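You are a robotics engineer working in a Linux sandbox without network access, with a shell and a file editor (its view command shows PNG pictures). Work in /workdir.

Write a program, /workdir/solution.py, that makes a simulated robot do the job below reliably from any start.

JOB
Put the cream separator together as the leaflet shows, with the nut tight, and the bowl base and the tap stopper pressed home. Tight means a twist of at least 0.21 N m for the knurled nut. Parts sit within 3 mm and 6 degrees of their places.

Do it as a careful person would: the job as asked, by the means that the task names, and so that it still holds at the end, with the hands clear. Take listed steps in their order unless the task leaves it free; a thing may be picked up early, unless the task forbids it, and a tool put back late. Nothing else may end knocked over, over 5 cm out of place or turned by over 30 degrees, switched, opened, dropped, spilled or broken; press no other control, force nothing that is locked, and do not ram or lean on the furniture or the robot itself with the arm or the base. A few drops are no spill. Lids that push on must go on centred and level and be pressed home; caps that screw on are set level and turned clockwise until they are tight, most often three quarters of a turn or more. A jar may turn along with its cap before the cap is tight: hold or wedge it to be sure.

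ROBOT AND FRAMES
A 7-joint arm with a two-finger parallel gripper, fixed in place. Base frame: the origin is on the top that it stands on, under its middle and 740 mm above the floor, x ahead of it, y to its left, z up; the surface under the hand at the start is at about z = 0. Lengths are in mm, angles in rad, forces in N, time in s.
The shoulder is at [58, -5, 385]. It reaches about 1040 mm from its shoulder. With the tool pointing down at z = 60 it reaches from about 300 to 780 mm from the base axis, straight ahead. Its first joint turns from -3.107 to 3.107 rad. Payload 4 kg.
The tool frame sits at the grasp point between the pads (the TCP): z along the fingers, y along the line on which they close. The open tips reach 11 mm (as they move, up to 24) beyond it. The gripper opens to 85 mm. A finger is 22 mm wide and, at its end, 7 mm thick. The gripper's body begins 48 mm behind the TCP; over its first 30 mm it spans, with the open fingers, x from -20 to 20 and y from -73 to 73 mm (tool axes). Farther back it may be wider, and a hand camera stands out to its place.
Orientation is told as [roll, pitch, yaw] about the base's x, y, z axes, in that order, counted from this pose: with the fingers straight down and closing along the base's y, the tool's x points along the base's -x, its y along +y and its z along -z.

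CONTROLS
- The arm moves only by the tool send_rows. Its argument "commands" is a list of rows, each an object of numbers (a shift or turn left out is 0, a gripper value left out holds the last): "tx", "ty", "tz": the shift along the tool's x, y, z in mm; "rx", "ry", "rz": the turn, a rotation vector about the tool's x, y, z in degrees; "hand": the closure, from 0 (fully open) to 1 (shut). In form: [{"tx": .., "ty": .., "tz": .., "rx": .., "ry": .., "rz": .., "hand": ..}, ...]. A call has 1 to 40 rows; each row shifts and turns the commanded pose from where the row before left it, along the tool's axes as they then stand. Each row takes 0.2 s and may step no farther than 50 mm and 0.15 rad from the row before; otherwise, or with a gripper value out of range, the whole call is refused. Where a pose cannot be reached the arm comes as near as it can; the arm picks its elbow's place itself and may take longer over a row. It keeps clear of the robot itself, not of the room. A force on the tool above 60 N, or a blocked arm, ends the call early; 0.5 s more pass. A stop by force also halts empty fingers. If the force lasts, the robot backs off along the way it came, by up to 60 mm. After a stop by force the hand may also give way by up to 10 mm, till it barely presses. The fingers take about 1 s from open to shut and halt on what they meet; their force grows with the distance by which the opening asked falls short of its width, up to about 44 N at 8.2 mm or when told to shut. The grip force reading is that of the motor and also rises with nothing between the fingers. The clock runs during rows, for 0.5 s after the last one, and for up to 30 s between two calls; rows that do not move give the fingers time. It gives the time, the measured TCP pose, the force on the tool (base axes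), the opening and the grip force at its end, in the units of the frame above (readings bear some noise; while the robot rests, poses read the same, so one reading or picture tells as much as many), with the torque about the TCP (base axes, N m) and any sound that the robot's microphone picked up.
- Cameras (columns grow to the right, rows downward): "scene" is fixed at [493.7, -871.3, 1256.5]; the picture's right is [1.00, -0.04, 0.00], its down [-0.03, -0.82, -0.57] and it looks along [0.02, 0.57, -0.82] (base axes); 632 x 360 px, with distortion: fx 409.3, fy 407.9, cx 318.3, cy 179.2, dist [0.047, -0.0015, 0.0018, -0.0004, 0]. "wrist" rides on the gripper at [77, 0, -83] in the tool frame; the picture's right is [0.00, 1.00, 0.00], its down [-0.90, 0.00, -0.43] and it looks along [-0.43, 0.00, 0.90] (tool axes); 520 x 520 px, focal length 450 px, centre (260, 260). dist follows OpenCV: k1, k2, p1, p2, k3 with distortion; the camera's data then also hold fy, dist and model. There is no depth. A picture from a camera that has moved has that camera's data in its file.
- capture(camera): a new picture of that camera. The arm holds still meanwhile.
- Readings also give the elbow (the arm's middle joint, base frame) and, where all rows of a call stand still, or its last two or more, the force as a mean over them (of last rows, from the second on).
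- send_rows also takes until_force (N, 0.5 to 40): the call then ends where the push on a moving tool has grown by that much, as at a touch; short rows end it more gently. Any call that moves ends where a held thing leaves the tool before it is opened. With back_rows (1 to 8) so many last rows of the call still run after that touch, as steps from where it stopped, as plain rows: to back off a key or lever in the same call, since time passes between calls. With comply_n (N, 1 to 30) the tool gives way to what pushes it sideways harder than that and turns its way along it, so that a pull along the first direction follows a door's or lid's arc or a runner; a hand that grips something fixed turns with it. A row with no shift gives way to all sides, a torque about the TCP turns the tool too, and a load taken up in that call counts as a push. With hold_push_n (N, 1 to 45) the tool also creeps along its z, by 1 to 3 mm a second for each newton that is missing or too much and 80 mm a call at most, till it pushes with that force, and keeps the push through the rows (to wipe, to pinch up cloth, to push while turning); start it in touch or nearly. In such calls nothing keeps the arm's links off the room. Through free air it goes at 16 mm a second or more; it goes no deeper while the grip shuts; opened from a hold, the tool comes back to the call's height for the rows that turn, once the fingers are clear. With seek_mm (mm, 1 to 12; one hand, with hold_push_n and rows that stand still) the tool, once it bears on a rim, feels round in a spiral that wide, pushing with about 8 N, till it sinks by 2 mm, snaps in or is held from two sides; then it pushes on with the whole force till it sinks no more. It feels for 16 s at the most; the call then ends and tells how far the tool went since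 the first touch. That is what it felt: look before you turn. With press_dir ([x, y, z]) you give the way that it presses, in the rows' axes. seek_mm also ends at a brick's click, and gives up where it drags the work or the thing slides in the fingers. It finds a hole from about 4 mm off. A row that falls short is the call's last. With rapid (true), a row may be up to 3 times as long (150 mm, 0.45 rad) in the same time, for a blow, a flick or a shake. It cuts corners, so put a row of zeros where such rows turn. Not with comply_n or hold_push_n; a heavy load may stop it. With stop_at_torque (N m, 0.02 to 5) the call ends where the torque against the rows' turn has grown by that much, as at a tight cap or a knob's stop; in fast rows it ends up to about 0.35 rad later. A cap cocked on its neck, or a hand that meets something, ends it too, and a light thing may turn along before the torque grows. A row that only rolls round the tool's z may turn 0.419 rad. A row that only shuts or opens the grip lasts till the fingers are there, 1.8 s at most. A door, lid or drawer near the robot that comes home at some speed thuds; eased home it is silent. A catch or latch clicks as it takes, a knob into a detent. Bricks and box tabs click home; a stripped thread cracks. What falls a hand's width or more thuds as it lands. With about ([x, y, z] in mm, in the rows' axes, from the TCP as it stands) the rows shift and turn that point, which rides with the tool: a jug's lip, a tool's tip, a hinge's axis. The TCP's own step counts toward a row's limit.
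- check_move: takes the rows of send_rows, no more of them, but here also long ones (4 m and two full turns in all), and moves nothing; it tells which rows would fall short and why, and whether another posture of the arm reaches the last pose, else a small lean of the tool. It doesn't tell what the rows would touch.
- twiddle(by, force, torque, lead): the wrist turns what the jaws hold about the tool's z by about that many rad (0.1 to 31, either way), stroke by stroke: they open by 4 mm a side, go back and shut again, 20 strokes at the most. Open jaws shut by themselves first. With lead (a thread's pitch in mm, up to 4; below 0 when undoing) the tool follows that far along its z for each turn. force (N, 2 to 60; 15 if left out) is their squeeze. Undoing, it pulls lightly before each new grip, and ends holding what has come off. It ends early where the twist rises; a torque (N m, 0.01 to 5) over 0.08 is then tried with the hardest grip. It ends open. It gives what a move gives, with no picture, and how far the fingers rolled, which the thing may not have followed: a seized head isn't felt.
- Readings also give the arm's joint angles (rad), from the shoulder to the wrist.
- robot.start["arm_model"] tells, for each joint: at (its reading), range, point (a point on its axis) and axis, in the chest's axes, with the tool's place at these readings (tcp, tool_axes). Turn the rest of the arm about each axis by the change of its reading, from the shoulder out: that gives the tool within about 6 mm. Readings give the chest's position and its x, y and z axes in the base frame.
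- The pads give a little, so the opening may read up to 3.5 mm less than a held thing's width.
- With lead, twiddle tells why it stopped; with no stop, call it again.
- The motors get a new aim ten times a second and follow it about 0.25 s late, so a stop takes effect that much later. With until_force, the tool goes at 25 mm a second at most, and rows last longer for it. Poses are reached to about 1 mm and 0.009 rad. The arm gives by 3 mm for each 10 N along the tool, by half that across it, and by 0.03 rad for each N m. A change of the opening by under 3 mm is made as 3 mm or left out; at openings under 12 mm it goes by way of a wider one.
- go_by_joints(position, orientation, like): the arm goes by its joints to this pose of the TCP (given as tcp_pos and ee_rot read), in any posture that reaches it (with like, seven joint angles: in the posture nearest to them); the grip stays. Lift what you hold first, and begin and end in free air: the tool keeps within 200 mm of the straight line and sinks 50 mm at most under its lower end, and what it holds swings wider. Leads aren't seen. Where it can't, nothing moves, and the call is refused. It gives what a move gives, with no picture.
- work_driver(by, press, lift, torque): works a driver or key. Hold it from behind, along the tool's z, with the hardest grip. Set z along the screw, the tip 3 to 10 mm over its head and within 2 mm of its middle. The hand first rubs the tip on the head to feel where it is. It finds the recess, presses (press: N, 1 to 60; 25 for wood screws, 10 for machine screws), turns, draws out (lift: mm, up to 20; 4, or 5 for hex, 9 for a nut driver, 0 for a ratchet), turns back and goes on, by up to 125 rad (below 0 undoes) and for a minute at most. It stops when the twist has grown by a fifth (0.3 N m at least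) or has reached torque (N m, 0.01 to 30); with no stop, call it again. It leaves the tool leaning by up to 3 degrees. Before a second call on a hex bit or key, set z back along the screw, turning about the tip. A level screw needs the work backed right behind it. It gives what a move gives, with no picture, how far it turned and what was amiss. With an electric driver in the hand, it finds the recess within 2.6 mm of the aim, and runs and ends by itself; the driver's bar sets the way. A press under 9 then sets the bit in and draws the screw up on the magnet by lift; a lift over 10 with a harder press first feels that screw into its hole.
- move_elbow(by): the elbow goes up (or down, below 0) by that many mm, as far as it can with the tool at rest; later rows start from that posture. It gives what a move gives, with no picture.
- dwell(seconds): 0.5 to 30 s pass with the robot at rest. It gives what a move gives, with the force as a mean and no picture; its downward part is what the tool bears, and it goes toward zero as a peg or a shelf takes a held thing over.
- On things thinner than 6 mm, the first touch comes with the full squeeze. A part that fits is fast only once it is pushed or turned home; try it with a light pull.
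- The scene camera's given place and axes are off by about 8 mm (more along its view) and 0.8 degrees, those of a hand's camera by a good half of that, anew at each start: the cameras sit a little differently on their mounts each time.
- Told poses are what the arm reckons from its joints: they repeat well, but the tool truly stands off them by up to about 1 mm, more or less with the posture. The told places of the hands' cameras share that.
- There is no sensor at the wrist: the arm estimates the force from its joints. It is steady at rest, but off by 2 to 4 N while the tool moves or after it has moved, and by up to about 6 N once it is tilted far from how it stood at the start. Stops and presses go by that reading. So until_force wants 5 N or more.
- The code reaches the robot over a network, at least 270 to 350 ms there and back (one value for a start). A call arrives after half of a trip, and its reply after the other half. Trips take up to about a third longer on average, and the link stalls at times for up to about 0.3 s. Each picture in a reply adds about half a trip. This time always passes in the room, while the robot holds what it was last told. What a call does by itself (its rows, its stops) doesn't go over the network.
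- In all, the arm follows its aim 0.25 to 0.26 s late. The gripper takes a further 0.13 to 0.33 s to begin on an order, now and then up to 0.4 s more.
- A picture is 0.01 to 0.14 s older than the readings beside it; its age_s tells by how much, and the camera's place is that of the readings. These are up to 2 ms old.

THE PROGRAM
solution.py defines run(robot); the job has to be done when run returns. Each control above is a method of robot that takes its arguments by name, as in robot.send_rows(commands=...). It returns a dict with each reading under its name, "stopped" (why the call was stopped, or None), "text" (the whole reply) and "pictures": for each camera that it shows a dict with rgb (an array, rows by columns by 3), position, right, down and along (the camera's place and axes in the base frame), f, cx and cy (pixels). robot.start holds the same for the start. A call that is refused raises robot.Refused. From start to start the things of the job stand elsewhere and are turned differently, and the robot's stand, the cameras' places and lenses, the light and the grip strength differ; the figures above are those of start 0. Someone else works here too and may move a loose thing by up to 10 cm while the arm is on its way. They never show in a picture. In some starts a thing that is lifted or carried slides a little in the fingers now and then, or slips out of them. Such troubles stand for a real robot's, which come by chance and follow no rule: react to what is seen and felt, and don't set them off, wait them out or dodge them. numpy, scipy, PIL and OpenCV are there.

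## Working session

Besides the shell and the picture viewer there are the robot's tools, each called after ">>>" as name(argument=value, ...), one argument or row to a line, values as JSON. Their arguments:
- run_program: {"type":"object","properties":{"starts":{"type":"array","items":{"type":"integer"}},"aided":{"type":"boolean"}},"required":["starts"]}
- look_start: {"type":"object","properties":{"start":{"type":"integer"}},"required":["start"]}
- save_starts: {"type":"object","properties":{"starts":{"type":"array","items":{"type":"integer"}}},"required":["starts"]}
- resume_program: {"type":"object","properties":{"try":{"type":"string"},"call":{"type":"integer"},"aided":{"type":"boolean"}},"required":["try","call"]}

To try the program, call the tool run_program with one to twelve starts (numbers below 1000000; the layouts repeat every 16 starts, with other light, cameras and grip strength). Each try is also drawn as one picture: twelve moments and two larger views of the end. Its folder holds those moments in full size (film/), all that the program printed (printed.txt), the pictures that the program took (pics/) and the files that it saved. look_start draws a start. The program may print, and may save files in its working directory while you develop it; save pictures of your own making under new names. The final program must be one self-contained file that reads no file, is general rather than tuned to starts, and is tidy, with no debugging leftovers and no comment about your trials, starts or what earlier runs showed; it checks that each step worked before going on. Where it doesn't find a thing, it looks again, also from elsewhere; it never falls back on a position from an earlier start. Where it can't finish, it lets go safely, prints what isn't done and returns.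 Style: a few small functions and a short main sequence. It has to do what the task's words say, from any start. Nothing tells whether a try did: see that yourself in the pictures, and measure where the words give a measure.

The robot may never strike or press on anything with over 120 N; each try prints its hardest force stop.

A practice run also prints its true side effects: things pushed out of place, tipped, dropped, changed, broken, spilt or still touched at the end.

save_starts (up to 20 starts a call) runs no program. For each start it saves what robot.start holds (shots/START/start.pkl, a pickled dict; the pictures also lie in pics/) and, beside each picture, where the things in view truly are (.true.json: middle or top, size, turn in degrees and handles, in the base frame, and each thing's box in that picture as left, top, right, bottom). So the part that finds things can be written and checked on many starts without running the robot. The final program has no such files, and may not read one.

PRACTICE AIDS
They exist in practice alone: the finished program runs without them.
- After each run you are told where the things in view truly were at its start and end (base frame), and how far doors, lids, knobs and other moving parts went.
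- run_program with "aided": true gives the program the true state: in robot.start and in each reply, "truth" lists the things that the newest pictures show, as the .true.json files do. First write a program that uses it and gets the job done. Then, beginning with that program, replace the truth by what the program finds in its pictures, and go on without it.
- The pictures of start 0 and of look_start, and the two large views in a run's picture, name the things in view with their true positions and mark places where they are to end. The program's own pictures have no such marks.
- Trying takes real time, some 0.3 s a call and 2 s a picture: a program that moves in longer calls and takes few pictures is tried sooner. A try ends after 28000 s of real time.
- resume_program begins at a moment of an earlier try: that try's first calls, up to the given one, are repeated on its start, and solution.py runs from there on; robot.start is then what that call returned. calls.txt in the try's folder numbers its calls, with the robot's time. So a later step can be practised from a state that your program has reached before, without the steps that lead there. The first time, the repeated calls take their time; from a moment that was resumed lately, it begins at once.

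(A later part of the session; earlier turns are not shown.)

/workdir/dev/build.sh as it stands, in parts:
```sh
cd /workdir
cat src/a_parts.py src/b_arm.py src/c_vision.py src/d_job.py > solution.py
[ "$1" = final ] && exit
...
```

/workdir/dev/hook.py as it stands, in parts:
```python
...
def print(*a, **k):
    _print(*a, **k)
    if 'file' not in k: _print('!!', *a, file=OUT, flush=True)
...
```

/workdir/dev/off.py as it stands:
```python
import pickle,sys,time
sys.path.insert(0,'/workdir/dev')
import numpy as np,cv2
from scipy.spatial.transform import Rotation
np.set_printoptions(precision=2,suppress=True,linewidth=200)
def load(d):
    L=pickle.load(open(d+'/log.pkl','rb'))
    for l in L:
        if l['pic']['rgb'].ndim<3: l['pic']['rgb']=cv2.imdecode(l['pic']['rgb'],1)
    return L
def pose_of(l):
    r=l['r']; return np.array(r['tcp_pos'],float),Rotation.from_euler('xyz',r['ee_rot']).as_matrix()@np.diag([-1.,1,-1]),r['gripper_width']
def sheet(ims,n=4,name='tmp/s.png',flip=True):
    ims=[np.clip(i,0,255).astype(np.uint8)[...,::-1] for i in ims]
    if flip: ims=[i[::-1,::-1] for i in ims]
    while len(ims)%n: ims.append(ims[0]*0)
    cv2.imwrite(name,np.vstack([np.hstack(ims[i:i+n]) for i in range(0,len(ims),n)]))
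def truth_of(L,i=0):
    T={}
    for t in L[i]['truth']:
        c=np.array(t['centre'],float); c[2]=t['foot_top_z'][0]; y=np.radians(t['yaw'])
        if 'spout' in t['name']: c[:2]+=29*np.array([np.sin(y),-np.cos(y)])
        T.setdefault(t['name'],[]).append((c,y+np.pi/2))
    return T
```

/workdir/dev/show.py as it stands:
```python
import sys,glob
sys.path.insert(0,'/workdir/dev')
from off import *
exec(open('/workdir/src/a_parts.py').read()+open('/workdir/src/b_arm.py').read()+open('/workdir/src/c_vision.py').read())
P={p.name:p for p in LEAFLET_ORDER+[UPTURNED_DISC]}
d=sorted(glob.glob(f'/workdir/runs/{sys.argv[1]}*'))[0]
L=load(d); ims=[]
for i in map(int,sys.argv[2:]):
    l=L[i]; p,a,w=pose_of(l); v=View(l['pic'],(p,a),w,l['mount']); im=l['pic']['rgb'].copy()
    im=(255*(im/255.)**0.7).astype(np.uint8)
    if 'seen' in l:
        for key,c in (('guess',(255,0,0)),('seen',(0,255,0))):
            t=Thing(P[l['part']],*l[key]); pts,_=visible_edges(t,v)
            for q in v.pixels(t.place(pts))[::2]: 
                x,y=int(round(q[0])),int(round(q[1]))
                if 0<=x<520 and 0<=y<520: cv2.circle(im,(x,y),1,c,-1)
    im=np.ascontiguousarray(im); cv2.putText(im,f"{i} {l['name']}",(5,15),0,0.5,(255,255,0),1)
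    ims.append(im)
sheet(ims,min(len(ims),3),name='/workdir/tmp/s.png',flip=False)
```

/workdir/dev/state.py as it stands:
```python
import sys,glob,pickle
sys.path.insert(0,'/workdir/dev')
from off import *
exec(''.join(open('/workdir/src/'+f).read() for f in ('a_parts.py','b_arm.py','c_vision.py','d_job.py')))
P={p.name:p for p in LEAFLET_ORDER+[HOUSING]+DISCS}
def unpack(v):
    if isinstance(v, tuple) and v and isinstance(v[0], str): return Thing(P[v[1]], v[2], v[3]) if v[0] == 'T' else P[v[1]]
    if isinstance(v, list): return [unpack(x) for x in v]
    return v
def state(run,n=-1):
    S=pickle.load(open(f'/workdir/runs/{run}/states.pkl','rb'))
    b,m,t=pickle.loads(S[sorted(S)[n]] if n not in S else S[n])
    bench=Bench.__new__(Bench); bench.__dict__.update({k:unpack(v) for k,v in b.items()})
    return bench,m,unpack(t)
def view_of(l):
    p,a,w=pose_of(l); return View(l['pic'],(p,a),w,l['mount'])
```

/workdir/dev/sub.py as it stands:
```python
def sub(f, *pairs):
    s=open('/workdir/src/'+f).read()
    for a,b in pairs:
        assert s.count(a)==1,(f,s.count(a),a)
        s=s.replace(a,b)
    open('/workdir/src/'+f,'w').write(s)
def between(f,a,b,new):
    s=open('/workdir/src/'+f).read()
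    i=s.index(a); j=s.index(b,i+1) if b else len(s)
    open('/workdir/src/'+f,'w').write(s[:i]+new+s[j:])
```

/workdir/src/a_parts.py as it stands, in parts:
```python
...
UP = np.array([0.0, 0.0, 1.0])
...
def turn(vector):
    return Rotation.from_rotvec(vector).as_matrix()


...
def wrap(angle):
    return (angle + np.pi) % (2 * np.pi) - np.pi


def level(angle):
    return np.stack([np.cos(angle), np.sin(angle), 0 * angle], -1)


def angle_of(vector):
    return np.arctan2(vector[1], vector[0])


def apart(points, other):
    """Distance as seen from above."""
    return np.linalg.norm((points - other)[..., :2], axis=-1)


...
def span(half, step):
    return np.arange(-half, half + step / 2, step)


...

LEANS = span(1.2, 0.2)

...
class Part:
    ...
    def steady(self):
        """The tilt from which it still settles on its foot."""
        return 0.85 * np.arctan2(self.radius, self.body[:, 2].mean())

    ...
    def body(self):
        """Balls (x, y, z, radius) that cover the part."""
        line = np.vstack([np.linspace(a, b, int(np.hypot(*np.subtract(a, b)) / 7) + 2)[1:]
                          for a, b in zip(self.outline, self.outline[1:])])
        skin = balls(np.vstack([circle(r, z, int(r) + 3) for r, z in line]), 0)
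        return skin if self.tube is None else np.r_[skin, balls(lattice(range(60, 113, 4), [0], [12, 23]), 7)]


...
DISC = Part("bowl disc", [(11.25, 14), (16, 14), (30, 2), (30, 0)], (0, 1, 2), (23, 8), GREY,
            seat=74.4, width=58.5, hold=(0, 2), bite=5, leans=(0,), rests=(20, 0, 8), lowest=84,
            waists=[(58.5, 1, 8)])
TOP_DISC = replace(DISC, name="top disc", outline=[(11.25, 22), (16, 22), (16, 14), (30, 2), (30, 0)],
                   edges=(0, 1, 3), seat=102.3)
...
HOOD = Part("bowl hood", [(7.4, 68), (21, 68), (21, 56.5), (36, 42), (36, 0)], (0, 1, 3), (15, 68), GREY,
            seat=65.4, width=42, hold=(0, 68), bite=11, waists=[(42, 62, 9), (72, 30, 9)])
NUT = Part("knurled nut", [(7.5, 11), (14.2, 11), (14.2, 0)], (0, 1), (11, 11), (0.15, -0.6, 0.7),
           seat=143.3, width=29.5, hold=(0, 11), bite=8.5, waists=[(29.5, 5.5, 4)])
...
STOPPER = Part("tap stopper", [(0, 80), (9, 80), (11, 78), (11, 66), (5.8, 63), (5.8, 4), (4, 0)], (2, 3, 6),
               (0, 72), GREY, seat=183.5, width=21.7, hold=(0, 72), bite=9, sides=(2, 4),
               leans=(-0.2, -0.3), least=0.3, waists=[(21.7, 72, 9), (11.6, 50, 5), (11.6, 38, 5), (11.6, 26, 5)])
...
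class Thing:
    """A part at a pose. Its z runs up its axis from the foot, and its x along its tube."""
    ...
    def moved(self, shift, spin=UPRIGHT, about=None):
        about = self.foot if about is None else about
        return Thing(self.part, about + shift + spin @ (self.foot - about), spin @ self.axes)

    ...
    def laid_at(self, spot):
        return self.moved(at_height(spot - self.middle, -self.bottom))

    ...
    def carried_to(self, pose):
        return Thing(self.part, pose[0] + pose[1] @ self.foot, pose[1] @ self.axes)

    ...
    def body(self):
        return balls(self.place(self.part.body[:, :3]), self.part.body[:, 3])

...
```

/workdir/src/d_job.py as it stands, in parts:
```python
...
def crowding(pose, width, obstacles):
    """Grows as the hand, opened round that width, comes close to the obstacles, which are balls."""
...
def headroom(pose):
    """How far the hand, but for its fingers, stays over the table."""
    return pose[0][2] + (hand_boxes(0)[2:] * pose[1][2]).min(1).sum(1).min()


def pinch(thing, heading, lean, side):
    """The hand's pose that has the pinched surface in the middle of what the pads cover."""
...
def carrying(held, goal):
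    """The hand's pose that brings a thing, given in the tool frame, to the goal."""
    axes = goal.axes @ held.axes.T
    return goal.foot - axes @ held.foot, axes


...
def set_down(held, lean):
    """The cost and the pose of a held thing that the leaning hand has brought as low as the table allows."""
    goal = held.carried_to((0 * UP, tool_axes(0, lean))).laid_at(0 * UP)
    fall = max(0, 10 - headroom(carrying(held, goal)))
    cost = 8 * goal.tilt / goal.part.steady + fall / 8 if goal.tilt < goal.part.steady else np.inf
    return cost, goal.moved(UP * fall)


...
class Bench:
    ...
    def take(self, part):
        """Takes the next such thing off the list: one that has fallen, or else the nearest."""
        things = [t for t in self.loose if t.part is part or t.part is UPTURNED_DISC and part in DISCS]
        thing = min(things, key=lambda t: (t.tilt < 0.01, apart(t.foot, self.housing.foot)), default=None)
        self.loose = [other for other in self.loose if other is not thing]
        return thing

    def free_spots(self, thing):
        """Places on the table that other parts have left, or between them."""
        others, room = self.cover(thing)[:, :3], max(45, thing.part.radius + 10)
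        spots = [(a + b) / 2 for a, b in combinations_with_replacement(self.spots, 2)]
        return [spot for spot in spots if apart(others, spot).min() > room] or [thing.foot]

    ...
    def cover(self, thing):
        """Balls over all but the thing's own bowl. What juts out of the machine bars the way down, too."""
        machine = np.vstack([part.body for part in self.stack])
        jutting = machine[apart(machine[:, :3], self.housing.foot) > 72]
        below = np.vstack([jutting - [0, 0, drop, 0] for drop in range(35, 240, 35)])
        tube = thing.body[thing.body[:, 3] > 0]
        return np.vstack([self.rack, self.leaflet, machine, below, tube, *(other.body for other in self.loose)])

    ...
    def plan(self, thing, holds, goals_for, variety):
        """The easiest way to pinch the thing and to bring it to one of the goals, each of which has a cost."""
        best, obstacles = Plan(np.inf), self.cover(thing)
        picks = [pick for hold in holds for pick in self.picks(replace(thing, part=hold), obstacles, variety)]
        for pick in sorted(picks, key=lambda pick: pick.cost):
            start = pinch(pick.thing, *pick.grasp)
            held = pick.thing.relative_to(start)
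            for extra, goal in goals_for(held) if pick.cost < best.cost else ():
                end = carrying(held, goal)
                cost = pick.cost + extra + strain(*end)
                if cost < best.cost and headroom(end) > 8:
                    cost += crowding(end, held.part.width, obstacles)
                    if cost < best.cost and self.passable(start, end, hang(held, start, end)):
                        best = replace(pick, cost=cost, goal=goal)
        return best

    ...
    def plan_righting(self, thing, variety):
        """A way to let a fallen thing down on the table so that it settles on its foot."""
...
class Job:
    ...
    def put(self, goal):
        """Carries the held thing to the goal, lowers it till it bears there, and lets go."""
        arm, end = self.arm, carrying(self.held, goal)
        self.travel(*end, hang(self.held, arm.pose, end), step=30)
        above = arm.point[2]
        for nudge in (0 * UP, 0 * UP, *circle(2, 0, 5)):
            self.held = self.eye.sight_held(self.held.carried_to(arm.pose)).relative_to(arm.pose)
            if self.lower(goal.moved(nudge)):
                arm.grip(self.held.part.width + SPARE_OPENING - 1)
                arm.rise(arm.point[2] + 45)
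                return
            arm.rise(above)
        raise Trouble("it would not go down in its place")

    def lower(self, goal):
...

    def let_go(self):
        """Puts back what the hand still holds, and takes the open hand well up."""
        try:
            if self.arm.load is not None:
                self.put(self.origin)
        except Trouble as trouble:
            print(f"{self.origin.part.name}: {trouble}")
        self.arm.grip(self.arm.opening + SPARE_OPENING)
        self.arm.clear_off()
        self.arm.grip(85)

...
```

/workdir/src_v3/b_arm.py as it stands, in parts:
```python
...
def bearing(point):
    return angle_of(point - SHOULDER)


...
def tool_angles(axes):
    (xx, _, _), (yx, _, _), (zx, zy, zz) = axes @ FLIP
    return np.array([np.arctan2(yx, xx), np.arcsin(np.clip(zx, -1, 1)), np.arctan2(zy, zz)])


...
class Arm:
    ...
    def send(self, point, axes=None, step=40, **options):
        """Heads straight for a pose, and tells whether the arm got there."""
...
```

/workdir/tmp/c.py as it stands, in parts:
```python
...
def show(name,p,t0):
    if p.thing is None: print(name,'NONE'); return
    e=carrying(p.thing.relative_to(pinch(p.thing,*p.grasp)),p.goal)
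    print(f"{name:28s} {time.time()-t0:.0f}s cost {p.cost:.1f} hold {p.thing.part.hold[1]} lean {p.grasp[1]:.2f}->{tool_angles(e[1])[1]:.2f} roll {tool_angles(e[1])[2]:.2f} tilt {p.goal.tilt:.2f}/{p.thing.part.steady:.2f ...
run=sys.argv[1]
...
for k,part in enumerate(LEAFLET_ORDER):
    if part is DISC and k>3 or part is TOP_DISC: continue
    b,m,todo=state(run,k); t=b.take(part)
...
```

```bash
cd /workdir; grep -n -A75 "fell" runs/040_start36/dev.txt | cut -c1-210 | sed -n 1,200p | awk 'NR>1' | grep -v "^--" | tail -70
```

```text
76-  picked cost=8.3 swing=-1.84 lean=1.0 side=1 hold=14 w=58.5
77-  [106] #366 held q=0.30/0.55 d=[-1.1  0.9  6.1] turn=[-17.   3.  -0.] at=[658.4 -79.7 220.1] 
78-    #369 send [7] p=[657.2, -103.1, 64.4] F=[-2.3, -1.2, 5.2] w=58.0    stopped in row 16: force
79-  lowered ok swing=-1.58 lean=-1.30 dz=11.2 miss=[ 0.5 -0.6]
80-loose 14/14 owl disc[ 390 -361   20] owl disc[ 337 -306   20] owl disc[ 392 -252   20] owl disc[ 446 -306   20] ned disc[662 -19   0] top disc[ 502 -144   20]
81-  [115] #394 loose q=0.87/0.87 d=[0.3 0.4 0. ] turn=[ 0. -0. -0.] at=[662.3 -19.    0.1] 
82-  picked cost=8.2 swing=1.34 lean=1.0 side=1 hold=14 w=59.5
83-  [116] #401 held q=0.35/0.53 d=[0.3 0.3 1.3] turn=[ 0. -0.  0.] at=[513.   44.9 171.7] 
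84-    #404 send [7] p=[513.4, 39.3, 112.2] F=[-2.4, 0.7, 1.5] w=59.5    stopped in row 10: force
85-  lowered FAILED swing=1.75 lean=1.00 dz=17.8 miss=[0.  0.2]
86-  [117] #406 held q=0.53/0.53 d=[ 0.3 -0.3 -0.1] turn=[-0. -0. -0.] at=[512.1  45.4 171.6] 
87-    #408 send [7] p=[513.8, 39.5, 111.6] F=[-1.7, -0.5, 2.2] w=59.5    stopped in row 10: force
88-  lowered FAILED swing=1.73 lean=1.00 dz=17.1 miss=[0.6 0.1]
89-  [118] #410 held q=0.50/0.51 d=[-0.2 -0.1  0.1] turn=[ 0.  0. -0.] at=[511.9  44.5 171.9] 
90-    #413 send [7] p=[515.3, 40.4, 111.6] F=[-3.4, 2.8, 2.4] w=59.5    stopped in row 10: force
91-  lowered FAILED swing=1.74 lean=1.00 dz=17.2 miss=[0.  1.1]
92-  [119] #415 held q=0.51/0.51 d=[-0.1  0.2  0. ] turn=[-0.  0.  0.] at=[514.6  46.1 171.6] 
93-    #417 send [7] p=[513.9, 41.0, 111.1] F=[-0.7, -0.1, 2.9] w=59.5    stopped in row 10: force
94-  lowered FAILED swing=1.73 lean=0.99 dz=16.7 miss=[-0.2 -0.3]
95-  [120] #419 held q=0.50/0.50 d=[-0.   0.   0.1] turn=[ 0.  0. -0.] at=[512.5  47.  172. ] 
96-    #421 send [7] p=[512.3, 39.8, 111.3] F=[-2.2, 1.8, 4.0] w=59.5    stopped in row 10: force
97-  lowered FAILED swing=1.74 lean=1.00 dz=17.0 miss=[ 0.5 -0.5]
98-  [121] #423 held q=0.48/0.49 d=[-0.2 -0.1  0.1] turn=[0. 0. 0.] at=[510.3  46.3 172.2] 
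99-    #425 send [7] p=[511.5, 38.6, 140.6] F=[-0.3, 1.2, 0.1] w=59.5    stopped in row 7: force
100-  lowered FAILED swing=1.73 lean=0.99 dz=46.3 miss=[-0.5  0.3]
101-  [122] #427 held q=0.41/0.50 d=[0.4 0.5 0.1] turn=[ 0.  0. -0.] at=[510.4  44.4 171.8] 
102-    #429 send [7] p=[513.8, 36.6, 139.9] F=[-0.7, 1.8, 0.1] w=59.5    stopped in row 7: force
103-  lowered FAILED swing=1.75 lean=1.00 dz=45.7 miss=[ 0.1 -0.2]
104-!! bowl disc: it would not go down in its place
105-  [123] #432 held q=0.36/0.68 d=[-0.7 -0.2  1.3] turn=[ 8.3 -2.3 -0. ] at=[663.  -17.7 174.1] 
106-    #434 send [7] p=[660.6, -23.6, 21.3] F=[-2.1, 1.3, 2.3] w=59.5    stopped in row 18: force
107-  lowered ok swing=1.34 lean=0.84 dz=1.9 miss=[-0.1  0.5]
108-  [125] #445 seated NONE q=0.69/0.69 d=[-0.2  0.2 -4.5] turn=[ 0.1  0.4 -0. ] at=[512.1  45.4  77.8] err [ 0.1 -0.6 -0.2] tilt 0
109-  [127] #450 seated NONE q=0.68/0.69 d=[-0.3  0.3 -4.2] turn=[ 0.1 -0.2  0. ] at=[512.1  45.5  78.1] err [ 0.  -0.5  0.1] tilt 0
110-loose 14/14 owl disc[ 446 -306   20] owl disc[ 392 -252   20] owl disc[ 390 -361   20] owl disc[ 337 -307   20] ned disc[662 -19   0] top disc[ 502 -144   20]
111-  [136] #471 loose q=0.92/0.92 d=[0.1 0.3 0. ] turn=[ 0. -0. -0.] at=[662.4 -19.    0.1] 
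112-  picked cost=5.2 swing=1.34 lean=1.0 side=1 hold=14 w=59.5
113-  [137] #478 held q=0.49/0.63 d=[1.1 3.9 0.1] turn=[ 0. -0. -0.] at=[659.9 -75.8 218. ] 
114-  lowered ok swing=-1.58 lean=-1.00 dz=-5.2 miss=[-0.1  0.5]
115-loose 14/14 ned disc[666 -35   0] owl disc[ 446 -306   20] owl disc[ 392 -252   20] owl disc[ 390 -360   20] owl disc[ 337 -306   20] top disc[ 501 -144   20]
116-  [146] #505 loose q=0.88/0.88 d=[0.2 0.5 0. ] turn=[ 0. -0. -0.] at=[666.5 -34.6   0.1] 
117-  picked cost=6.2 swing=1.36 lean=1.0 side=1 hold=14 w=59.5
118-  [147] #512 held q=0.51/0.52 d=[0.  0.5 0. ] turn=[0. 0. 0.] at=[512.7  44.9 169.8] 
119-    #514 send [7] p=[513.8, 39.2, 113.4] F=[-2.5, -1.2, -0.9] w=59.5    stopped in row 10: force
120-  lowered FAILED swing=1.75 lean=1.00 dz=16.8 miss=[ 0.2 -0.3]
121-  [148] #516 held q=0.53/0.53 d=[ 0.2 -0.3  0. ] turn=[ 0.  0. -0.] at=[512.9  44.8 170.2] 
122-    #518 send [7] p=[513.1, 39.7, 113.4] F=[-2.2, 1.7, 1.3] w=59.5    stopped in row 10: force
123-  lowered FAILED swing=1.73 lean=1.01 dz=16.9 miss=[-0.5 -0. ]
124-  [149] #520 held q=0.33/0.52 d=[ 0.4 -0.3  0.5] turn=[-0.1  0.   0. ] at=[512.3  44.5 170.6] 
125-    #522 send [7] p=[515.0, 40.0, 113.3] F=[-2.4, 1.2, 1.3] w=59.5    stopped in row 10: force
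126-  lowered FAILED swing=1.74 lean=1.00 dz=17.3 miss=[-0. -0.]
127-  [150] #524 held q=0.51/0.51 d=[ 0.1  0.  -0. ] turn=[-0. -0. -0.] at=[515.   45.1 170.3] 
128-    #526 send [7] p=[513.9, 42.9, 141.1] F=[-1.0, -0.5, -1.5] w=59.5    stopped in row 7: force
129-  lowered FAILED swing=1.74 lean=1.00 dz=45.0 miss=[0.3 1. ]
130-  [151] #528 held q=0.22/0.48 d=[-0.4  2.1 -3.2] turn=[-14.   -3.7  -0. ] at=[514.   45.7 168.1] 
131-    #531 send [7] p=[512.0, 37.1, 141.2] F=[-2.0, 1.7, 1.4] w=59.5    stopped in row 6: force
132-  lowered FAILED swing=1.74 lean=1.26 dz=44.1 miss=[-0.5  0.4]
133-  [152] #533 held q=0.47/0.49 d=[0.3 0.1 0. ] turn=[ 0. -0. -0.] at=[510.3  46.7 169.1] 
134-    #536 send [7] p=[512.0, 34.5, 154.7] F=[-2.1, 1.1, 1.4] w=59.5    stopped in row 5: force
135-  lowered FAILED swing=1.76 lean=1.26 dz=57.6 miss=[-0.1  0.4]
136-  [153] #538 held q=0.39/0.54 d=[-0.3 -3.3  5.6] turn=[3.1 1.4 0. ] at=[510.   41.2 175.5] 
137-    #540 send [7] p=[514.7, 37.3, 112.0] F=[-3.7, 3.0, 2.0] w=59.2    stopped in row 10: force
138-  lowered FAILED swing=1.76 lean=1.20 dz=20.1 miss=[0.1 0.2]
139-!! bowl disc: it would not go down in its place
140-  [154] #543 held q=0.38/0.51 d=[0. 0. 0.] turn=[0. 0. 0.] at=[666.6 -35.3 174.6] 
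221:    fell: bowl disc [ 719.  292. -733.] tilt 180
222-  [231] #818 seated NONE q=0.69/0.71 d=[ 1.1 -0.8 -3.6] turn=[0.2 0.6 0. ] at=[513.4  44.4  78.7] err [ 0.5 -0.7  0.7] tilt 0
223-  [233] #823 seated NONE q=0.67/0.68 d=[ 1.  -0.9 -3.6] turn=[-0.4  0.5  0. ] at=[513.3  44.2  78.7] err [ 0.3 -0.7  0.7] tilt 0
224-!! Stopped: the bowl disc could not be put in. Not done: bowl disc, bowl disc, bowl disc, bowl disc, bowl disc, top disc, bowl hood, knurled nut, milk spout, cream spout, float chamber, float, milk tank, ta
225-end #825 t=1814.1 real=2289 cpu=300
```

```bash
cd /workdir; grep -n "upturned\|fell\|!!" runs/040_start44/dev.txt runs/039_start24/dev.txt runs/038_start24/dev.txt | cut -c1-230 | head -50
```

```text
runs/040_start44/dev.txt:37:!! bowl disc: it slipped out of the fingers
runs/040_start44/dev.txt:51:!! bowl disc: it slipped out of the fingers
runs/040_start44/dev.txt:52:    fell: bowl disc [ 504. -190.   15.] tilt 0
runs/040_start44/dev.txt:59:!! bowl disc: the fingers missed it
runs/040_start44/dev.txt:81:!! bowl disc: it slipped out of the fingers
runs/040_start44/dev.txt:82:    fell: bowl disc [ 447. -228.   15.] tilt 180
runs/040_start44/dev.txt:83:    fell: bowl disc [514.  45.  89.] tilt 1
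runs/040_start44/dev.txt:84:    fell: bowl disc [513.  46.  93.] tilt 1
runs/040_start44/dev.txt:115:!! bowl disc: it was not found
runs/040_start44/dev.txt:119:!! bowl disc: it was not found
runs/040_start44/dev.txt:123:!! bowl disc: it was not found
runs/040_start44/dev.txt:127:!! bowl disc: it was not found
runs/040_start44/dev.txt:132:!! bowl disc: it was not found
runs/040_start44/dev.txt:136:!! bowl disc: it was not found
runs/040_start44/dev.txt:140:!! bowl disc: it was not found
runs/040_start44/dev.txt:143:!! Stopped: the bowl disc could not be put in. Not done: bowl disc, top disc, bowl hood, knurled nut, milk spout, cream spout, float chamber, float, milk tank, tap stopper.
runs/038_start24/dev.txt:3:!! bowl disc: it is not where it was
runs/038_start24/dev.txt:14:!! bowl disc: the fingers missed it
runs/038_start24/dev.txt:19:!! bowl disc: the fingers missed it
runs/038_start24/dev.txt:24:!! bowl disc: the fingers missed it
runs/038_start24/dev.txt:30:!! bowl disc: the fingers missed it
runs/038_start24/dev.txt:35:!! bowl disc: the fingers missed it
runs/038_start24/dev.txt:41:!! bowl disc: the fingers missed it
runs/038_start24/dev.txt:44:!! Stopped: the bowl disc could not be put in. Not done: bowl disc, bowl disc, bowl disc, bowl disc, top disc, bowl hood, knurled nut, milk spout, cream spout, float chamber, float, milk tank, tap stopp
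```

```bash
cd /workdir; sed -n 60,76p runs/040_start36/dev.txt | cut -c1-200; sed -n 83,114p runs/040_start44/dev.txt | cut -c1-200; cat runs/039_start24/dev.txt | cut -c1-200 | head -30; python3 dev/show.py 040_start36 105 106 116 136 137 147
```

```text
== bowl disc #274 t=576.7 real=825 cpu=105
  [79] #278 loose q=0.83/0.83 d=[-0.1 -0.2  0. ] turn=[ 0.  0. -0.] at=[ 500.9 -251.1   20. ] err [-0.1 -1.1  0. ] tilt 0
  picked cost=4.0 swing=0.51 lean=0 side=1 hold=2 w=58.0
    #286 send [] p=[506.3, -98.6, 192.4] F=[0.5, -0.1, -3.2] w=50.0    FAULT
!! bowl disc: it slipped out of the fingers
    fell: bowl disc [ 557. -127.   12.] tilt 161
  [81] #295 seated NONE q=0.70/0.71 d=[ 0.7  0.4 -4.1] turn=[0.6 0.2 0. ] at=[513.   45.6  78.2] err [ 0.  -1.5  0.2] tilt 0
  [83] #300 seated NONE q=0.69/0.69 d=[ 0.7  0.3 -3.7] turn=[ 0.1  0.5 -0. ] at=[513.   45.5  78.6] err [ 0.1 -1.5  0.6] tilt 0
loose 14/14 top disc[ 501 -143   20] owl disc[ 445 -306   20] owl disc[ 337 -306   20] owl disc[ 392 -252   20] owl disc[ 390 -360   20] ned disc[ 557 -128    0]
  [92] #321 loose NONE q=0.56/0.86 d=[ -0.3  -0.7 -12. ] turn=[-0. -0.  0.] at=[ 556.5 -129.1   -0. ] err [-0.5 -2.1 -5. ] tilt 161
!! bowl disc: it is not where it was
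  [94] #330 seated NONE q=0.69/0.69 d=[ 0.8  0.3 -3.6] turn=[ 0.5 -0.  -0. ] at=[513.1  45.5  78.6] err [ 0.1 -1.6  0.6] tilt 0
  [96] #335 seated NONE q=0.70/0.70 d=[ 0.4  0.3 -4. ] turn=[0.3 0.2 0. ] at=[512.7  45.5  78.3] err [-0.2 -1.6  0.3] tilt 0
    #344 go_b [[520.0, 0.0, 380.0], [0, 0, 3.141592653589793], [0, 0.3, 0, 1.6, 0, 1.25, 0]] p=[519.9, 0.0, 380.3] F=[-2.5, 0.7, -1.3] w=84.8   [0.072, 0.384, 0.106, 1.463, -0.038, 1.302, 0.042] None
loose 14/14 owl disc[ 337 -306   20] owl disc[ 390 -361   20] owl disc[ 392 -252   20] owl disc[ 446 -306   20] top disc[ 501 -143   20] ned disc[ 555 -129    8]
  [105] #359 loose q=0.72/0.72 d=[ 0.7 -0.  -0. ] turn=[ 0. -0.  0.] at=[ 556.  -129.3    8. ] 
  picked cost=8.3 swing=-1.84 lean=1.0 side=1 hold=14 w=58.5
    fell: bowl disc [514.  45.  89.] tilt 1
    fell: bowl disc [513.  46.  93.] tilt 1
  [97] #360 seated NONE q=0.65/0.66 d=[ 0.1 -0.2 -3.5] turn=[-0.1  0.2 -0. ] at=[513.   46.6  87.6] err [0.1 0.6 1.6] tilt 1
  [99] #365 seated NONE q=0.70/0.70 d=[ 0.1 -0.1 -3.4] turn=[0.5 0.4 0. ] at=[513.   46.6  87.6] err [0.  0.5 1.6] tilt 1
loose 12/12 owl disc[ 380 -342   20] owl disc[ 329 -286   20] ned disc[ 448 -228    8] top disc[ 501 -127   20]
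  [108] #387 loose q=0.71/0.71 d=[-0.4  1.  -0. ] turn=[-0. -0. -0.] at=[ 447.3 -226.6    8.1] 
  picked cost=5.3 swing=-0.56 lean=1.0 side=1 hold=14 w=59.6
  [109] #395 held q=0.55/0.71 d=[ 0.3 -1.6  0.3] turn=[ 2.7  1.2 -0.2] at=[720.5 -78.1 217.5] 
    #398 send [7] p=[718.4, -41.7, 85.5] F=[0.7, -2.5, -1.5] w=59.6    stopped in row 16: the arm was blocked (forearm on something outside)
  lowered FAILED swing=1.99 lean=-1.02 dz=24.4 miss=[ 8.4 12.4]
  [110] #400 held q=0.64/0.67 d=[0.1 0.6 0.1] turn=[-0. -0. -0.] at=[728.3 -63.4 218.3] 
    #402 send [7] p=[717.5, -44.9, 81.0] F=[1.2, -1.8, -2.5] w=59.6    stopped in row 16: the arm was blocked (forearm on something outside)
  lowered ok swing=2.00 lean=-1.02 dz=20.0 miss=[7.5 9.8]
    #403 send [] p=[717.7, -44.7, 81.2] F=[1.2, -2.1, -2.2] w=68.4 thud, thud   None
    #404 send [] p=[717.8, -44.6, 126.2] F=[1.5, -2.4, -2.2] w=68.4 thud   None
    #408 go_b [[520.0, 0.0, 380.0], [0, 0, 3.141592653589793], [0, 0.3, 0, 1.6, 0, 1.25, 0]] p=[519.7, 0.5, 380.1] F=[0.7, -1.6, -1.9] w=79.2   [0.072, 0.379, 0.105, 1.47, -0.037, 1.292, 0.03] None
loose 11/12 owl disc[ 380 -342   20] owl disc[ 329 -286   20] top disc[ 501 -127   20]
  [119] #429 loose q=0.89/0.89 d=[0.4 1.1 0. ] turn=[ 0.  0. -0.] at=[ 328.9 -284.7   20.1] err [0.9 1.3 0.1] tilt 0
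  picked cost=2.0 swing=0.51 lean=0 side=1 hold=2 w=60.0
  [120] #437 held q=0.51/0.75 d=[0.1 0.7 1. ] turn=[ 0.2  0.2 -0. ] at=[512.7  48.  175.4] err [-0.3  1.   0.4] tilt 0
    #439 send [7] p=[513.0, 46.2, 106.1] F=[2.1, -1.7, -0.1] w=60.0    stopped in row 10: force
  lowered ok swing=-0.15 lean=0.01 dz=-0.7 miss=[-0.   0.1]
  [122] #447 seated q=0.72/0.72 d=[ 0.7 -0.2  0.4] turn=[ 0.3  0.9 -0. ] at=[513.6  46.5  91.5] err [-0.2  0.5  1.5] tilt 1
== bowl disc #447 t=1008.4 real=1454 cpu=193
  [123] #451 loose q=0.79/0.79 d=[-0.   0.7  0. ] turn=[-0.  0.  0.] at=[ 380.1 -341.1   20.1] err [0.1 0.9 0.1] tilt 0
  picked cost=1.9 swing=1.04 lean=0 side=1 hold=2 w=60.0
  [124] #459 held q=0.44/0.71 d=[0.5 0.7 1.2] turn=[-0.2  0.2 -0. ] at=[513.   47.8 177. ] err [0.1 0.8 1. ] tilt 0
    #461 send [7] p=[512.9, 46.5, 110.2] F=[0.9, -1.9, 0.1] w=60.0    stopped in row 9: force
  lowered ok swing=-0.14 lean=-0.00 dz=0.2 miss=[0.2 0.5]
  [126] #469 seated q=0.72/0.73 d=[0.5 0.3 0.3] turn=[0.4 0.8 0. ] at=[513.5  47.   95.3] err [0.5 1.  1.3] tilt 1
== bowl disc #469 t=1048.0 real=1507 cpu=195
loose 9/10 top disc[ 501 -127   20]
  [0] #3 loose q=0.85/0.85 d=[-0.3 -0.1  0. ] turn=[0. 0. 0.] at=[601.  -59.4   0. ] err [-1.  -0.4  0. ] tilt 0
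    #5 send [6] p=[601.0, -59.5, 16.5] F=[-0.4, -0.2, 2.7] w=69.1    stopped in row 6: force
TRIAL lean=0 spare=11 back=0 squeeze=9: w0=69.1 touch z=-3.9 F=[-0.4, -0.2, 2.7] closed w=59.5 z=-1.1 F=[-0.5, 0.8, 6.1] lifted 59.5 59.5 [([601.0, -60.0, 44.0], 0)]
    #11 send [6] p=[601.0, -59.8, 19.4] F=[-0.6, -0.6, 2.4] w=59.5    stopped in row 6: force
  [1] #15 loose q=0.86/0.86 d=[-0.6 -0.6  0. ] turn=[0. 0. 0.] at=[600.3 -60.    0.1] err [-0.7  0.   0.1] tilt 0
    #18 send [6] p=[600.2, -59.7, 18.0] F=[-0.7, -0.9, 2.3] w=63.6    stopped in row 5: force
TRIAL lean=0 spare=5 back=0 squeeze=9: w0=63.6 touch z=-2.4 F=[-0.7, -0.9, 2.3] closed w=59.5 z=-1.1 F=[0.8, -0.9, 3.8] lifted 59.5 59.5 [([600.0, -60.0, 46.0], 0)]
    #24 send [6] p=[599.9, -60.1, 19.5] F=[1.0, -1.3, 0.2] w=59.5    stopped in row 6: force
  [2] #28 loose q=0.88/0.88 d=[-1.  -0.5  0. ] turn=[0. 0. 0.] at=[599.3 -60.5   0.1] err [-0.7 -0.5  0.1] tilt 0
    #31 send [6] p=[599.1, -60.5, 18.2] F=[-0.9, -0.5, 0.2] w=63.6    stopped in row 5: force
end #33 t=622.9 real=543 cpu=1
```

View /workdir/tmp/s.png

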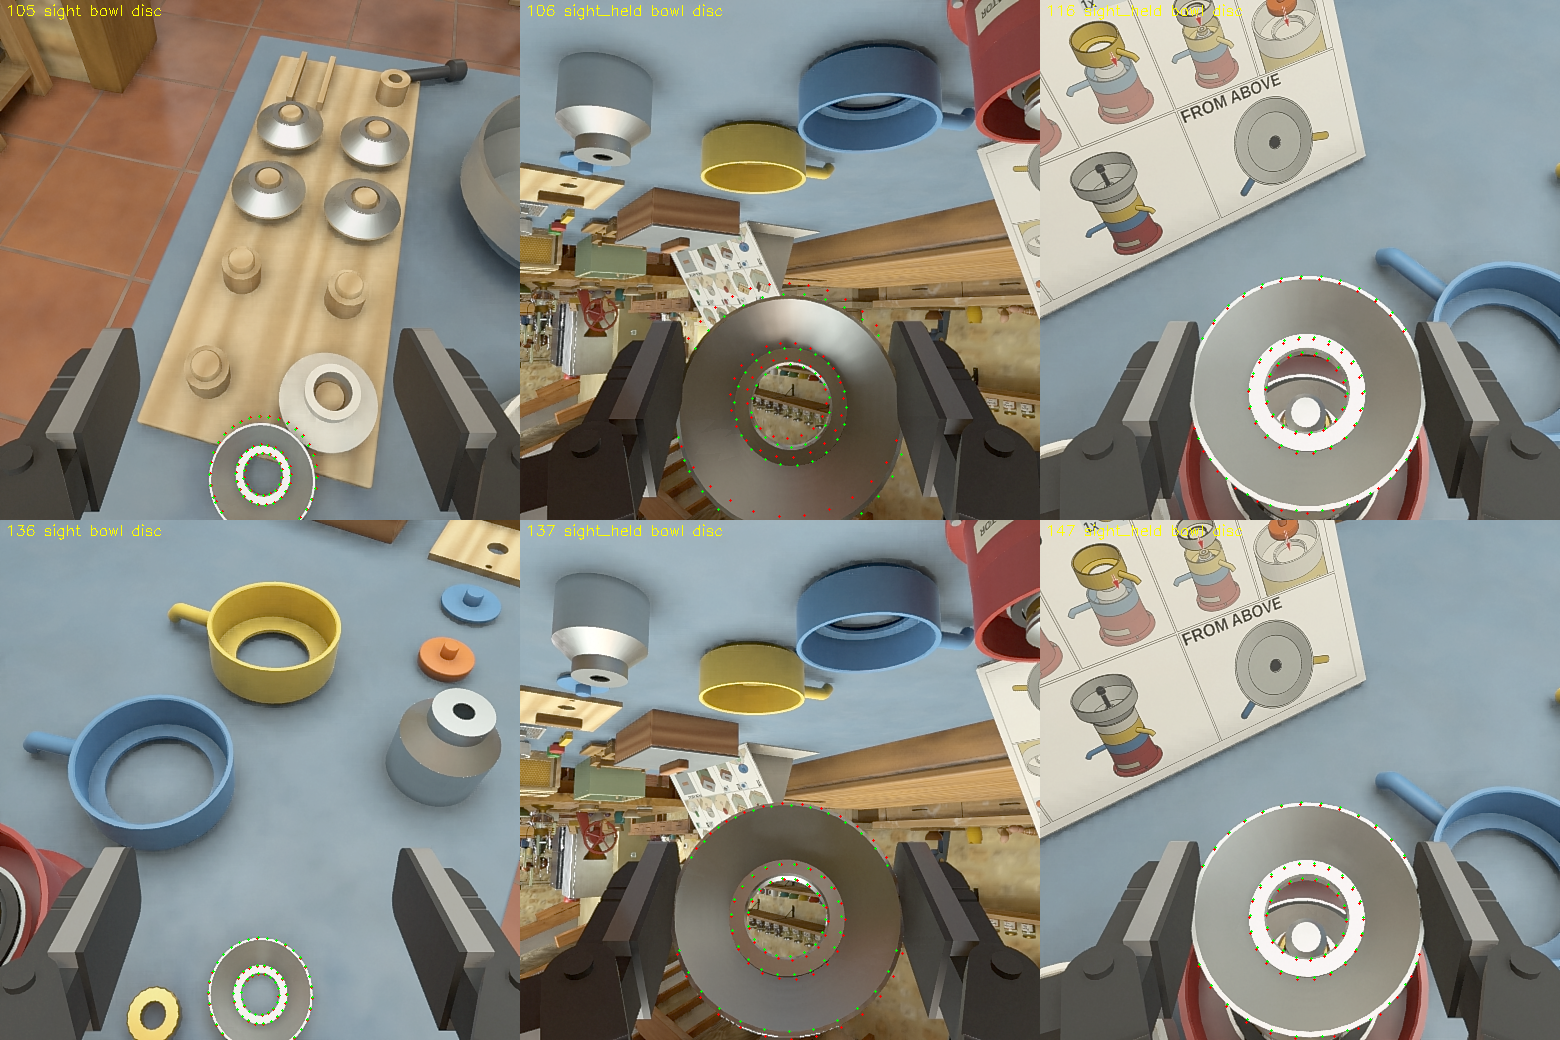

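```bash
cd /workdir; cat > tmp/e.py <<'E'
import sys; sys.path.insert(0,'dev')
from sub import *
sub('a_parts.py',("LEANS = span(1.2, 0.2)","LEANS = span(1.2, 0.1)"),
('''"""The tilt from which it still settles on its foot."""
        return 0.85 * np.arctan2''','''"""The tilt at which it balances on the edge of its foot."""
        return np.arctan2'''))
sub('d_job.py',("fall = max(0, 10 - headroom(carrying(held, goal)))","fall = max(0, 6 - headroom(carrying(held, goal)))"),
("headroom(end) > 8","headroom(end) > 5"),
("+ fall / 8 if","+ fall / 4 if"),
('''            if self.lower(goal.moved(nudge)):
''','''            if self.lower(goal.moved(nudge)):
                self.tip(self.held.carried_to(arm.pose))
'''),
('''    def let_go(self):''','''    def tip(self, thing):
        """Rolls a thing that stands on its edge on toward its foot, as far as it swivels between the pads."""
        if thing.tilt > 0.6 * thing.part.steady and thing.bottom < 3 and thing.part is not STOPPER:
            edge = thing.body[thing.body[:, 2].argmin(), :3]
            hinge = level(angle_of(np.cross(thing.axes[:, 2], UP))) * (-1 if thing.part.upturned else 1)
            tipped = thing.moved(-UP, turn(hinge * (thing.tilt - 0.5 * thing.part.steady)), edge)
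            self.arm.send(self.arm.aim[0] + tipped.grip_point - thing.grip_point, step=4, until_force=20)

    def let_go(self):'''))
s=open('tmp/c.py').read().replace('''at {p.goal.middle}"''','''at {p.goal.middle} crowd {crowding(pinch(p.thing,*p.grasp),p.thing.part.width,b.cover(p.thing)):.1f} {crowding(e,p.thing.part.width,b.cover(p.thing)):.1f} swing {wrap(p.grasp[0]-bearing(p.thing.foot)):.1f} {wrap(tool_angles(e[1])[0]-bearing(e[0])):.1f}"''').replace("if part is DISC and k>3 or part is TOP_DISC: continue","if part not in (DISC,NUT,HOOD) or part is DISC and k not in (3,8): continue")
open('tmp/c2.py','w').write(s)
E
python3 tmp/e.py; python3 tmp/c2.py 041_start57 > tmp/a0.txt 2>&1 & python3 tmp/c2.py 041_start50 > tmp/a1.txt 2>&1; wait; cat tmp/a0.txt tmp/a1.txt
```

```text
bowl disc 0.50               0s cost 8.9 hold 1 lean -0.20->0.30 roll -0.00 tilt 0.00/1.39 fall 0 at [684.8 -29.8   7. ] crowd 8.4 0.0 swing 1.2 0.0
bowl disc 2.30               0s cost 14.0 hold 13 lean -0.10->1.20 roll -0.00 tilt 1.00/1.26 fall 0 at [684.8 -29.8  28.9] crowd 5.8 0.4 swing -2.0 1.3
bowl disc 3.14               1s cost 62.6 hold 13 lean -0.70->1.20 roll -0.00 tilt 1.24/1.26 fall 0 at [684.8 -29.8  30.6] crowd 51.7 0.6 swing 1.5 1.3
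bowl disc 0.50               0s cost 8.7 hold 1 lean -0.10->0.40 roll -0.00 tilt 0.00/1.39 fall 0 at [684.8 -29.8   7. ] crowd 8.5 0.0 swing -0.1 0.0
bowl disc 2.30               0s cost 14.1 hold 13 lean 0.30->-0.80 roll 0.00 tilt 1.20/1.26 fall 0 at [684.8 -29.8  30.5] crowd 5.5 0.0 swing -0.1 -1.7
bowl disc 3.14               1s cost 62.6 hold 13 lean -0.70->1.20 roll -0.00 tilt 1.24/1.26 fall 0 at [684.8 -29.8  30.6] crowd 51.7 0.6 swing 1.5 1.3
bowl hood 1.57               1s cost 9.8 hold 62 lean -0.10->-1.20 roll -0.00 tilt 0.47/0.83 fall 0 at [684.8 -29.8  46.6] crowd 4.7 0.0 swing -0.3 -1.8
bowl hood 3.14               2s cost 49.6 hold 30 lean 1.20->-1.20 roll 0.00 tilt 0.74/0.83 fall 31 at [684.8 -29.8  80. ] crowd 31.0 0.0 swing -1.6 -1.7
knurled nut 1.57             0s cost 5.6 hold 5.5 lean 0.20->-0.70 roll 0.00 tilt 0.67/1.20 fall 0 at [684.8 -29.8  13.1] crowd 0.5 0.0 swing 0.7 1.5
knurled nut 3.14             1s cost 60.7 hold 5.5 lean 0.80->-1.20 roll -0.00 tilt 1.14/1.20 fall 57 at [684.8 -29.8  72.6] crowd 35.9 0.0 swing -1.9 -1.7
nut on spindle               3s cost 10.2 hold 5.5 lean -1.10->1.10 roll 0.00 tilt 0.94/1.20 fall 0 at [904.6 168.5  14.8] crowd 1.4 0.0 swing 1.5 0.4
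bowl disc 0.50               0s cost 9.0 hold 1 lean -0.20->0.30 roll -0.00 tilt 0.00/1.39 fall 0 at [479.3 504.6   7. ] crowd 8.6 0.0 swing 0.2 0.0
bowl disc 2.30               0s cost 13.9 hold 13 lean 0.40->-0.80 roll 0.00 tilt 1.10/1.26 fall 0 at [492.8 435.6  29.8] crowd 5.8 0.0 swing 0.2 -1.7
bowl disc 3.14               1s cost 66.0 hold 13 lean -0.70->1.20 roll -0.00 tilt 1.24/1.26 fall 0 at [537.7 528.9  30.5] crowd 56.4 0.0 swing -1.8 0.4
bowl disc 0.50               0s cost 8.9 hold 1 lean -0.20->0.30 roll 0.00 tilt 0.00/1.39 fall 0 at [479.3 504.6   7. ] crowd 8.4 0.0 swing -1.1 0.0
bowl disc 2.30               1s cost 12.0 hold 13 lean -0.30->1.20 roll -0.00 tilt 0.80/1.26 fall 2 at [537.7 528.9  28. ] crowd 5.4 0.0 swing 2.1 0.4
bowl disc 3.14               1s cost 66.0 hold 13 lean -0.70->1.20 roll -0.00 tilt 1.24/1.26 fall 0 at [537.7 528.9  30.5] crowd 56.4 0.0 swing -1.8 0.4
bowl hood 1.57               1s cost 8.0 hold 62 lean 0.50->-1.10 roll 0.00 tilt 0.03/0.83 fall 0 at [492.8 435.6  35.1] crowd 6.3 0.0 swing -1.1 -1.7
bowl hood 3.14               2s cost 52.1 hold 30 lean 1.20->-1.20 roll -0.00 tilt 0.74/0.83 fall 31 at [492.8 435.6  80. ] crowd 31.7 0.0 swing 1.6 -2.0
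knurled nut 1.57             0s cost 5.2 hold 5.5 lean 0.30->-0.70 roll -0.00 tilt 0.57/1.20 fall -0 at [447.9 342.2  12.3] crowd 0.7 0.0 swing -0.2 -1.0
knurled nut 3.14             1s cost 59.2 hold 5.5 lean 0.80->-1.20 roll -0.00 tilt 1.14/1.20 fall 57 at [394.1 611.5  72.6] crowd 35.3 0.0 swing -0.2 -1.9
nut on spindle               3s cost 9.9 hold 5.5 lean -1.10->1.10 roll -0.00 tilt 0.94/1.20 fall 0 at [537.7 528.9  14.8] crowd 1.1 0.0 swing -1.5 0.4
```

```bash
cd /workdir; cat > tmp/b.py <<'E'
exec(open('/workdir/dev/state.py').read())
b,m,todo=state('041_start57',3); t=b.take(DISC); spot=b.free_spots(t)[0]
u=Thing(DISC,0*UP,turn(level(3.)*.5)).laid_at(spot); p=b.plan_righting(u,0); pose=pinch(p.thing,*p.grasp)
O=b.cover(p.thing); c=np.array([crowding(pose,58.5,o[None]) for o in O if apart(o[:3],spot)<120]); O=O[apart(O[:,:3],spot)<120]
print(pose[0],c.sum(),O[np.argsort(-c)[:10]].round(1),np.sort(-c)[:10], u.body[:3])
E
python3 tmp/b.py
```

```text
[595.69 150.39  28.36] 8.412756619040175 [[648.3 154.2  28.8   0. ]
 [648.3 154.2  35.1   0. ]
 [648.3 154.2  41.4   0. ]
 [550.6 164.1   9.9   0. ]
 [644.9 130.9  28.8   0. ]
 [642.4 153.5   9.9   0. ]
 [642.4 147.6   9.9   0. ]
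 [546.1 169.3  41.4   0. ]
 [546.1 169.3  35.1   0. ]
 [546.1 169.3  28.8   0. ]] [-0.16 -0.16 -0.16 -0.16 -0.15 -0.15 -0.15 -0.15 -0.15 -0.15] [[612.1  153.28  25.52   0.  ]
 [611.15 157.87  23.12   0.  ]
 [608.57 161.98  21.09   0.  ]]
```

```bash
cd /workdir; cat > tmp/e.py <<'E'
import sys; sys.path.insert(0,'dev')
from sub import *
sub('d_job.py',('''        others, room = self.cover(thing)[:, :3], max(45, thing.part.radius + 10)
''','''        others = np.vstack([self.cover(thing)[:, :3], *(other.foot for other in self.loose)])
        room = max(50, thing.part.radius + 10)
'''))
E
python3 tmp/e.py; sed -i 's/ at {p.goal.middle}"/ at {p.goal.middle}"/' tmp/c.py; python3 tmp/c2.py 041_start57 > tmp/a0.txt 2>&1 & python3 tmp/c.py 041_start50 > tmp/a1.txt 2>&1; wait; cat tmp/a0.txt tmp/a1.txt
```

```text
bowl disc 0.50 NONE
bowl disc 2.30 NONE
bowl disc 3.14 NONE
bowl disc 0.50               0s cost 2.4 hold 1 lean 0.60->1.00 roll 0.00 tilt 0.10/1.39 fall -0 at [684.8 -29.8  10. ] crowd 0.0 0.2 swing -0.1 0.4
bowl disc 2.30               0s cost 10.7 hold 13 lean 1.10->-0.70 roll -0.00 tilt 0.50/1.26 fall -0 at [684.8 -29.8  20.5] crowd 4.9 0.0 swing -0.1 -2.0
bowl disc 3.14 NONE
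bowl hood 1.57               1s cost 1.6 hold 62 lean 0.50->-1.10 roll 0.00 tilt 0.03/0.83 fall 0 at [684.8 -29.8  35.1] crowd 0.0 0.0 swing -0.2 -1.7
bowl hood 3.14               2s cost 18.6 hold 30 lean 1.20->-1.20 roll -0.00 tilt 0.74/0.83 fall 31 at [716.8   6.3  80. ] crowd 0.1 0.1 swing 1.1 -2.4
knurled nut 1.57             1s cost 2.1 hold 5.5 lean -0.70->0.90 roll -0.00 tilt 0.03/1.20 fall 0 at [826.7 105.5   5.9] crowd 0.0 0.0 swing -2.3 0.2
knurled nut 3.14             1s cost 15.9 hold 5.5 lean 1.10->-0.90 roll -0.00 tilt 1.14/1.20 fall 21 at [684.8 -29.8  35.8] crowd 0.0 0.0 swing 1.1 -1.7
nut on spindle               2s cost 10.2 hold 5.5 lean -1.10->1.10 roll 0.00 tilt 0.94/1.20 fall 0 at [904.6 168.5  14.8] crowd 1.4 0.0 swing 1.5 0.4
bowl base 1.90               1s cost 2.3 hold 55 lean 0.90->-1.00 roll 0.00 tilt 0.00/1.09 fall 0 at [492.8 435.6  46. ]
sealing ring 0.50            0s cost 0.7 hold 4 lean 0.20->-0.30 roll 0.00 tilt 0.00/1.50 fall 0 at [492.8 435.6   2. ]
milk distributor 1.95        0s cost 8.7 hold 42 lean 0.20->1.20 roll -0.00 tilt 0.95/1.02 fall 0 at [537.7 528.9  40.4]
bowl disc 0.50               0s cost 0.4 hold 1 lean 0.20->0.70 roll 0.00 tilt 0.00/1.39 fall 0 at [537.7 528.9   7. ]
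bowl disc 2.30               1s cost 6.9 hold 13 lean 0.80->-0.70 roll -0.00 tilt 0.80/1.26 fall 0 at [447.9 342.2  26.3]
bowl disc 3.14               1s cost 10.7 hold 13 lean -0.70->1.20 roll -0.00 tilt 1.24/1.26 fall 0 at [537.7 528.9  30.6]
bowl hood 1.57               1s cost 2.4 hold 62 lean -0.40->1.20 roll 0.00 tilt 0.03/0.83 fall -0 at [537.7 528.9  35.1]
bowl hood 3.14               1s cost 55.7 hold 30 lean 1.20->-1.20 roll 0.00 tilt 0.74/0.83 fall 31 at [492.8 435.6  80. ]
knurled nut 1.57             1s cost 2.6 hold 5.5 lean 0.80->-0.70 roll 0.00 tilt 0.07/1.20 fall 1 at [492.8 435.6   7.3]
knurled nut 3.14             1s cost 24.2 hold 5.5 lean 0.80->-1.20 roll -0.00 tilt 1.14/1.20 fall 58 at [492.8 435.6  72.6]
nut on spindle               3s cost 9.9 hold 5.5 lean -1.10->1.10 roll -0.00 tilt 0.94/1.20 fall 0 at [537.7 528.9  14.8]
milk spout 3.14              2s cost 8.2 hold 41.5 lean 1.10->-1.20 roll -0.00 tilt 0.84/1.18 fall 0 at [492.8 435.6  88.6]
cream spout 3.14             2s cost 9.2 hold 45 lean 1.10->-1.20 roll -0.00 tilt 0.84/1.16 fall 0 at [492.8 435.6  78. ]
float chamber 3.14           2s cost 10.6 hold 37 lean 0.80->-1.10 roll 0.00 tilt 1.24/1.25 fall 0 at [293.5 237.3  57.6]
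float 2.20                   1s cost 6.0 hold 5.5 lean -0.30->1.10 roll 0.00 tilt 0.80/1.23 fall 0 at [278.4 831.9  25.9]
milk tank 2.10               0s cost 8.6 hold 73 lean -0.10->-1.20 roll 0.00 tilt 1.00/1.09 fall 0 at [277.9  46.6  66.5]
milk tank 3.14 NONE
stopper seat                 0s cost 1.8 hold 72 lean -0.30->1.19 roll -0.00 tilt 0.00/0.22 fall 184 at [329.3 394.8 223.5]
stopper shift                7s cost 5.3 hold 72 lean -0.10->-0.10 roll 0.00 tilt 1.49/0.22 fall -0 at [284.1 140.9   8.4]
then                         7s cost 1.7 hold 72 lean -0.30->1.19 roll 0.00 tilt 0.00/0.22 fall 184 at [329.3 394.8 223.5]
```

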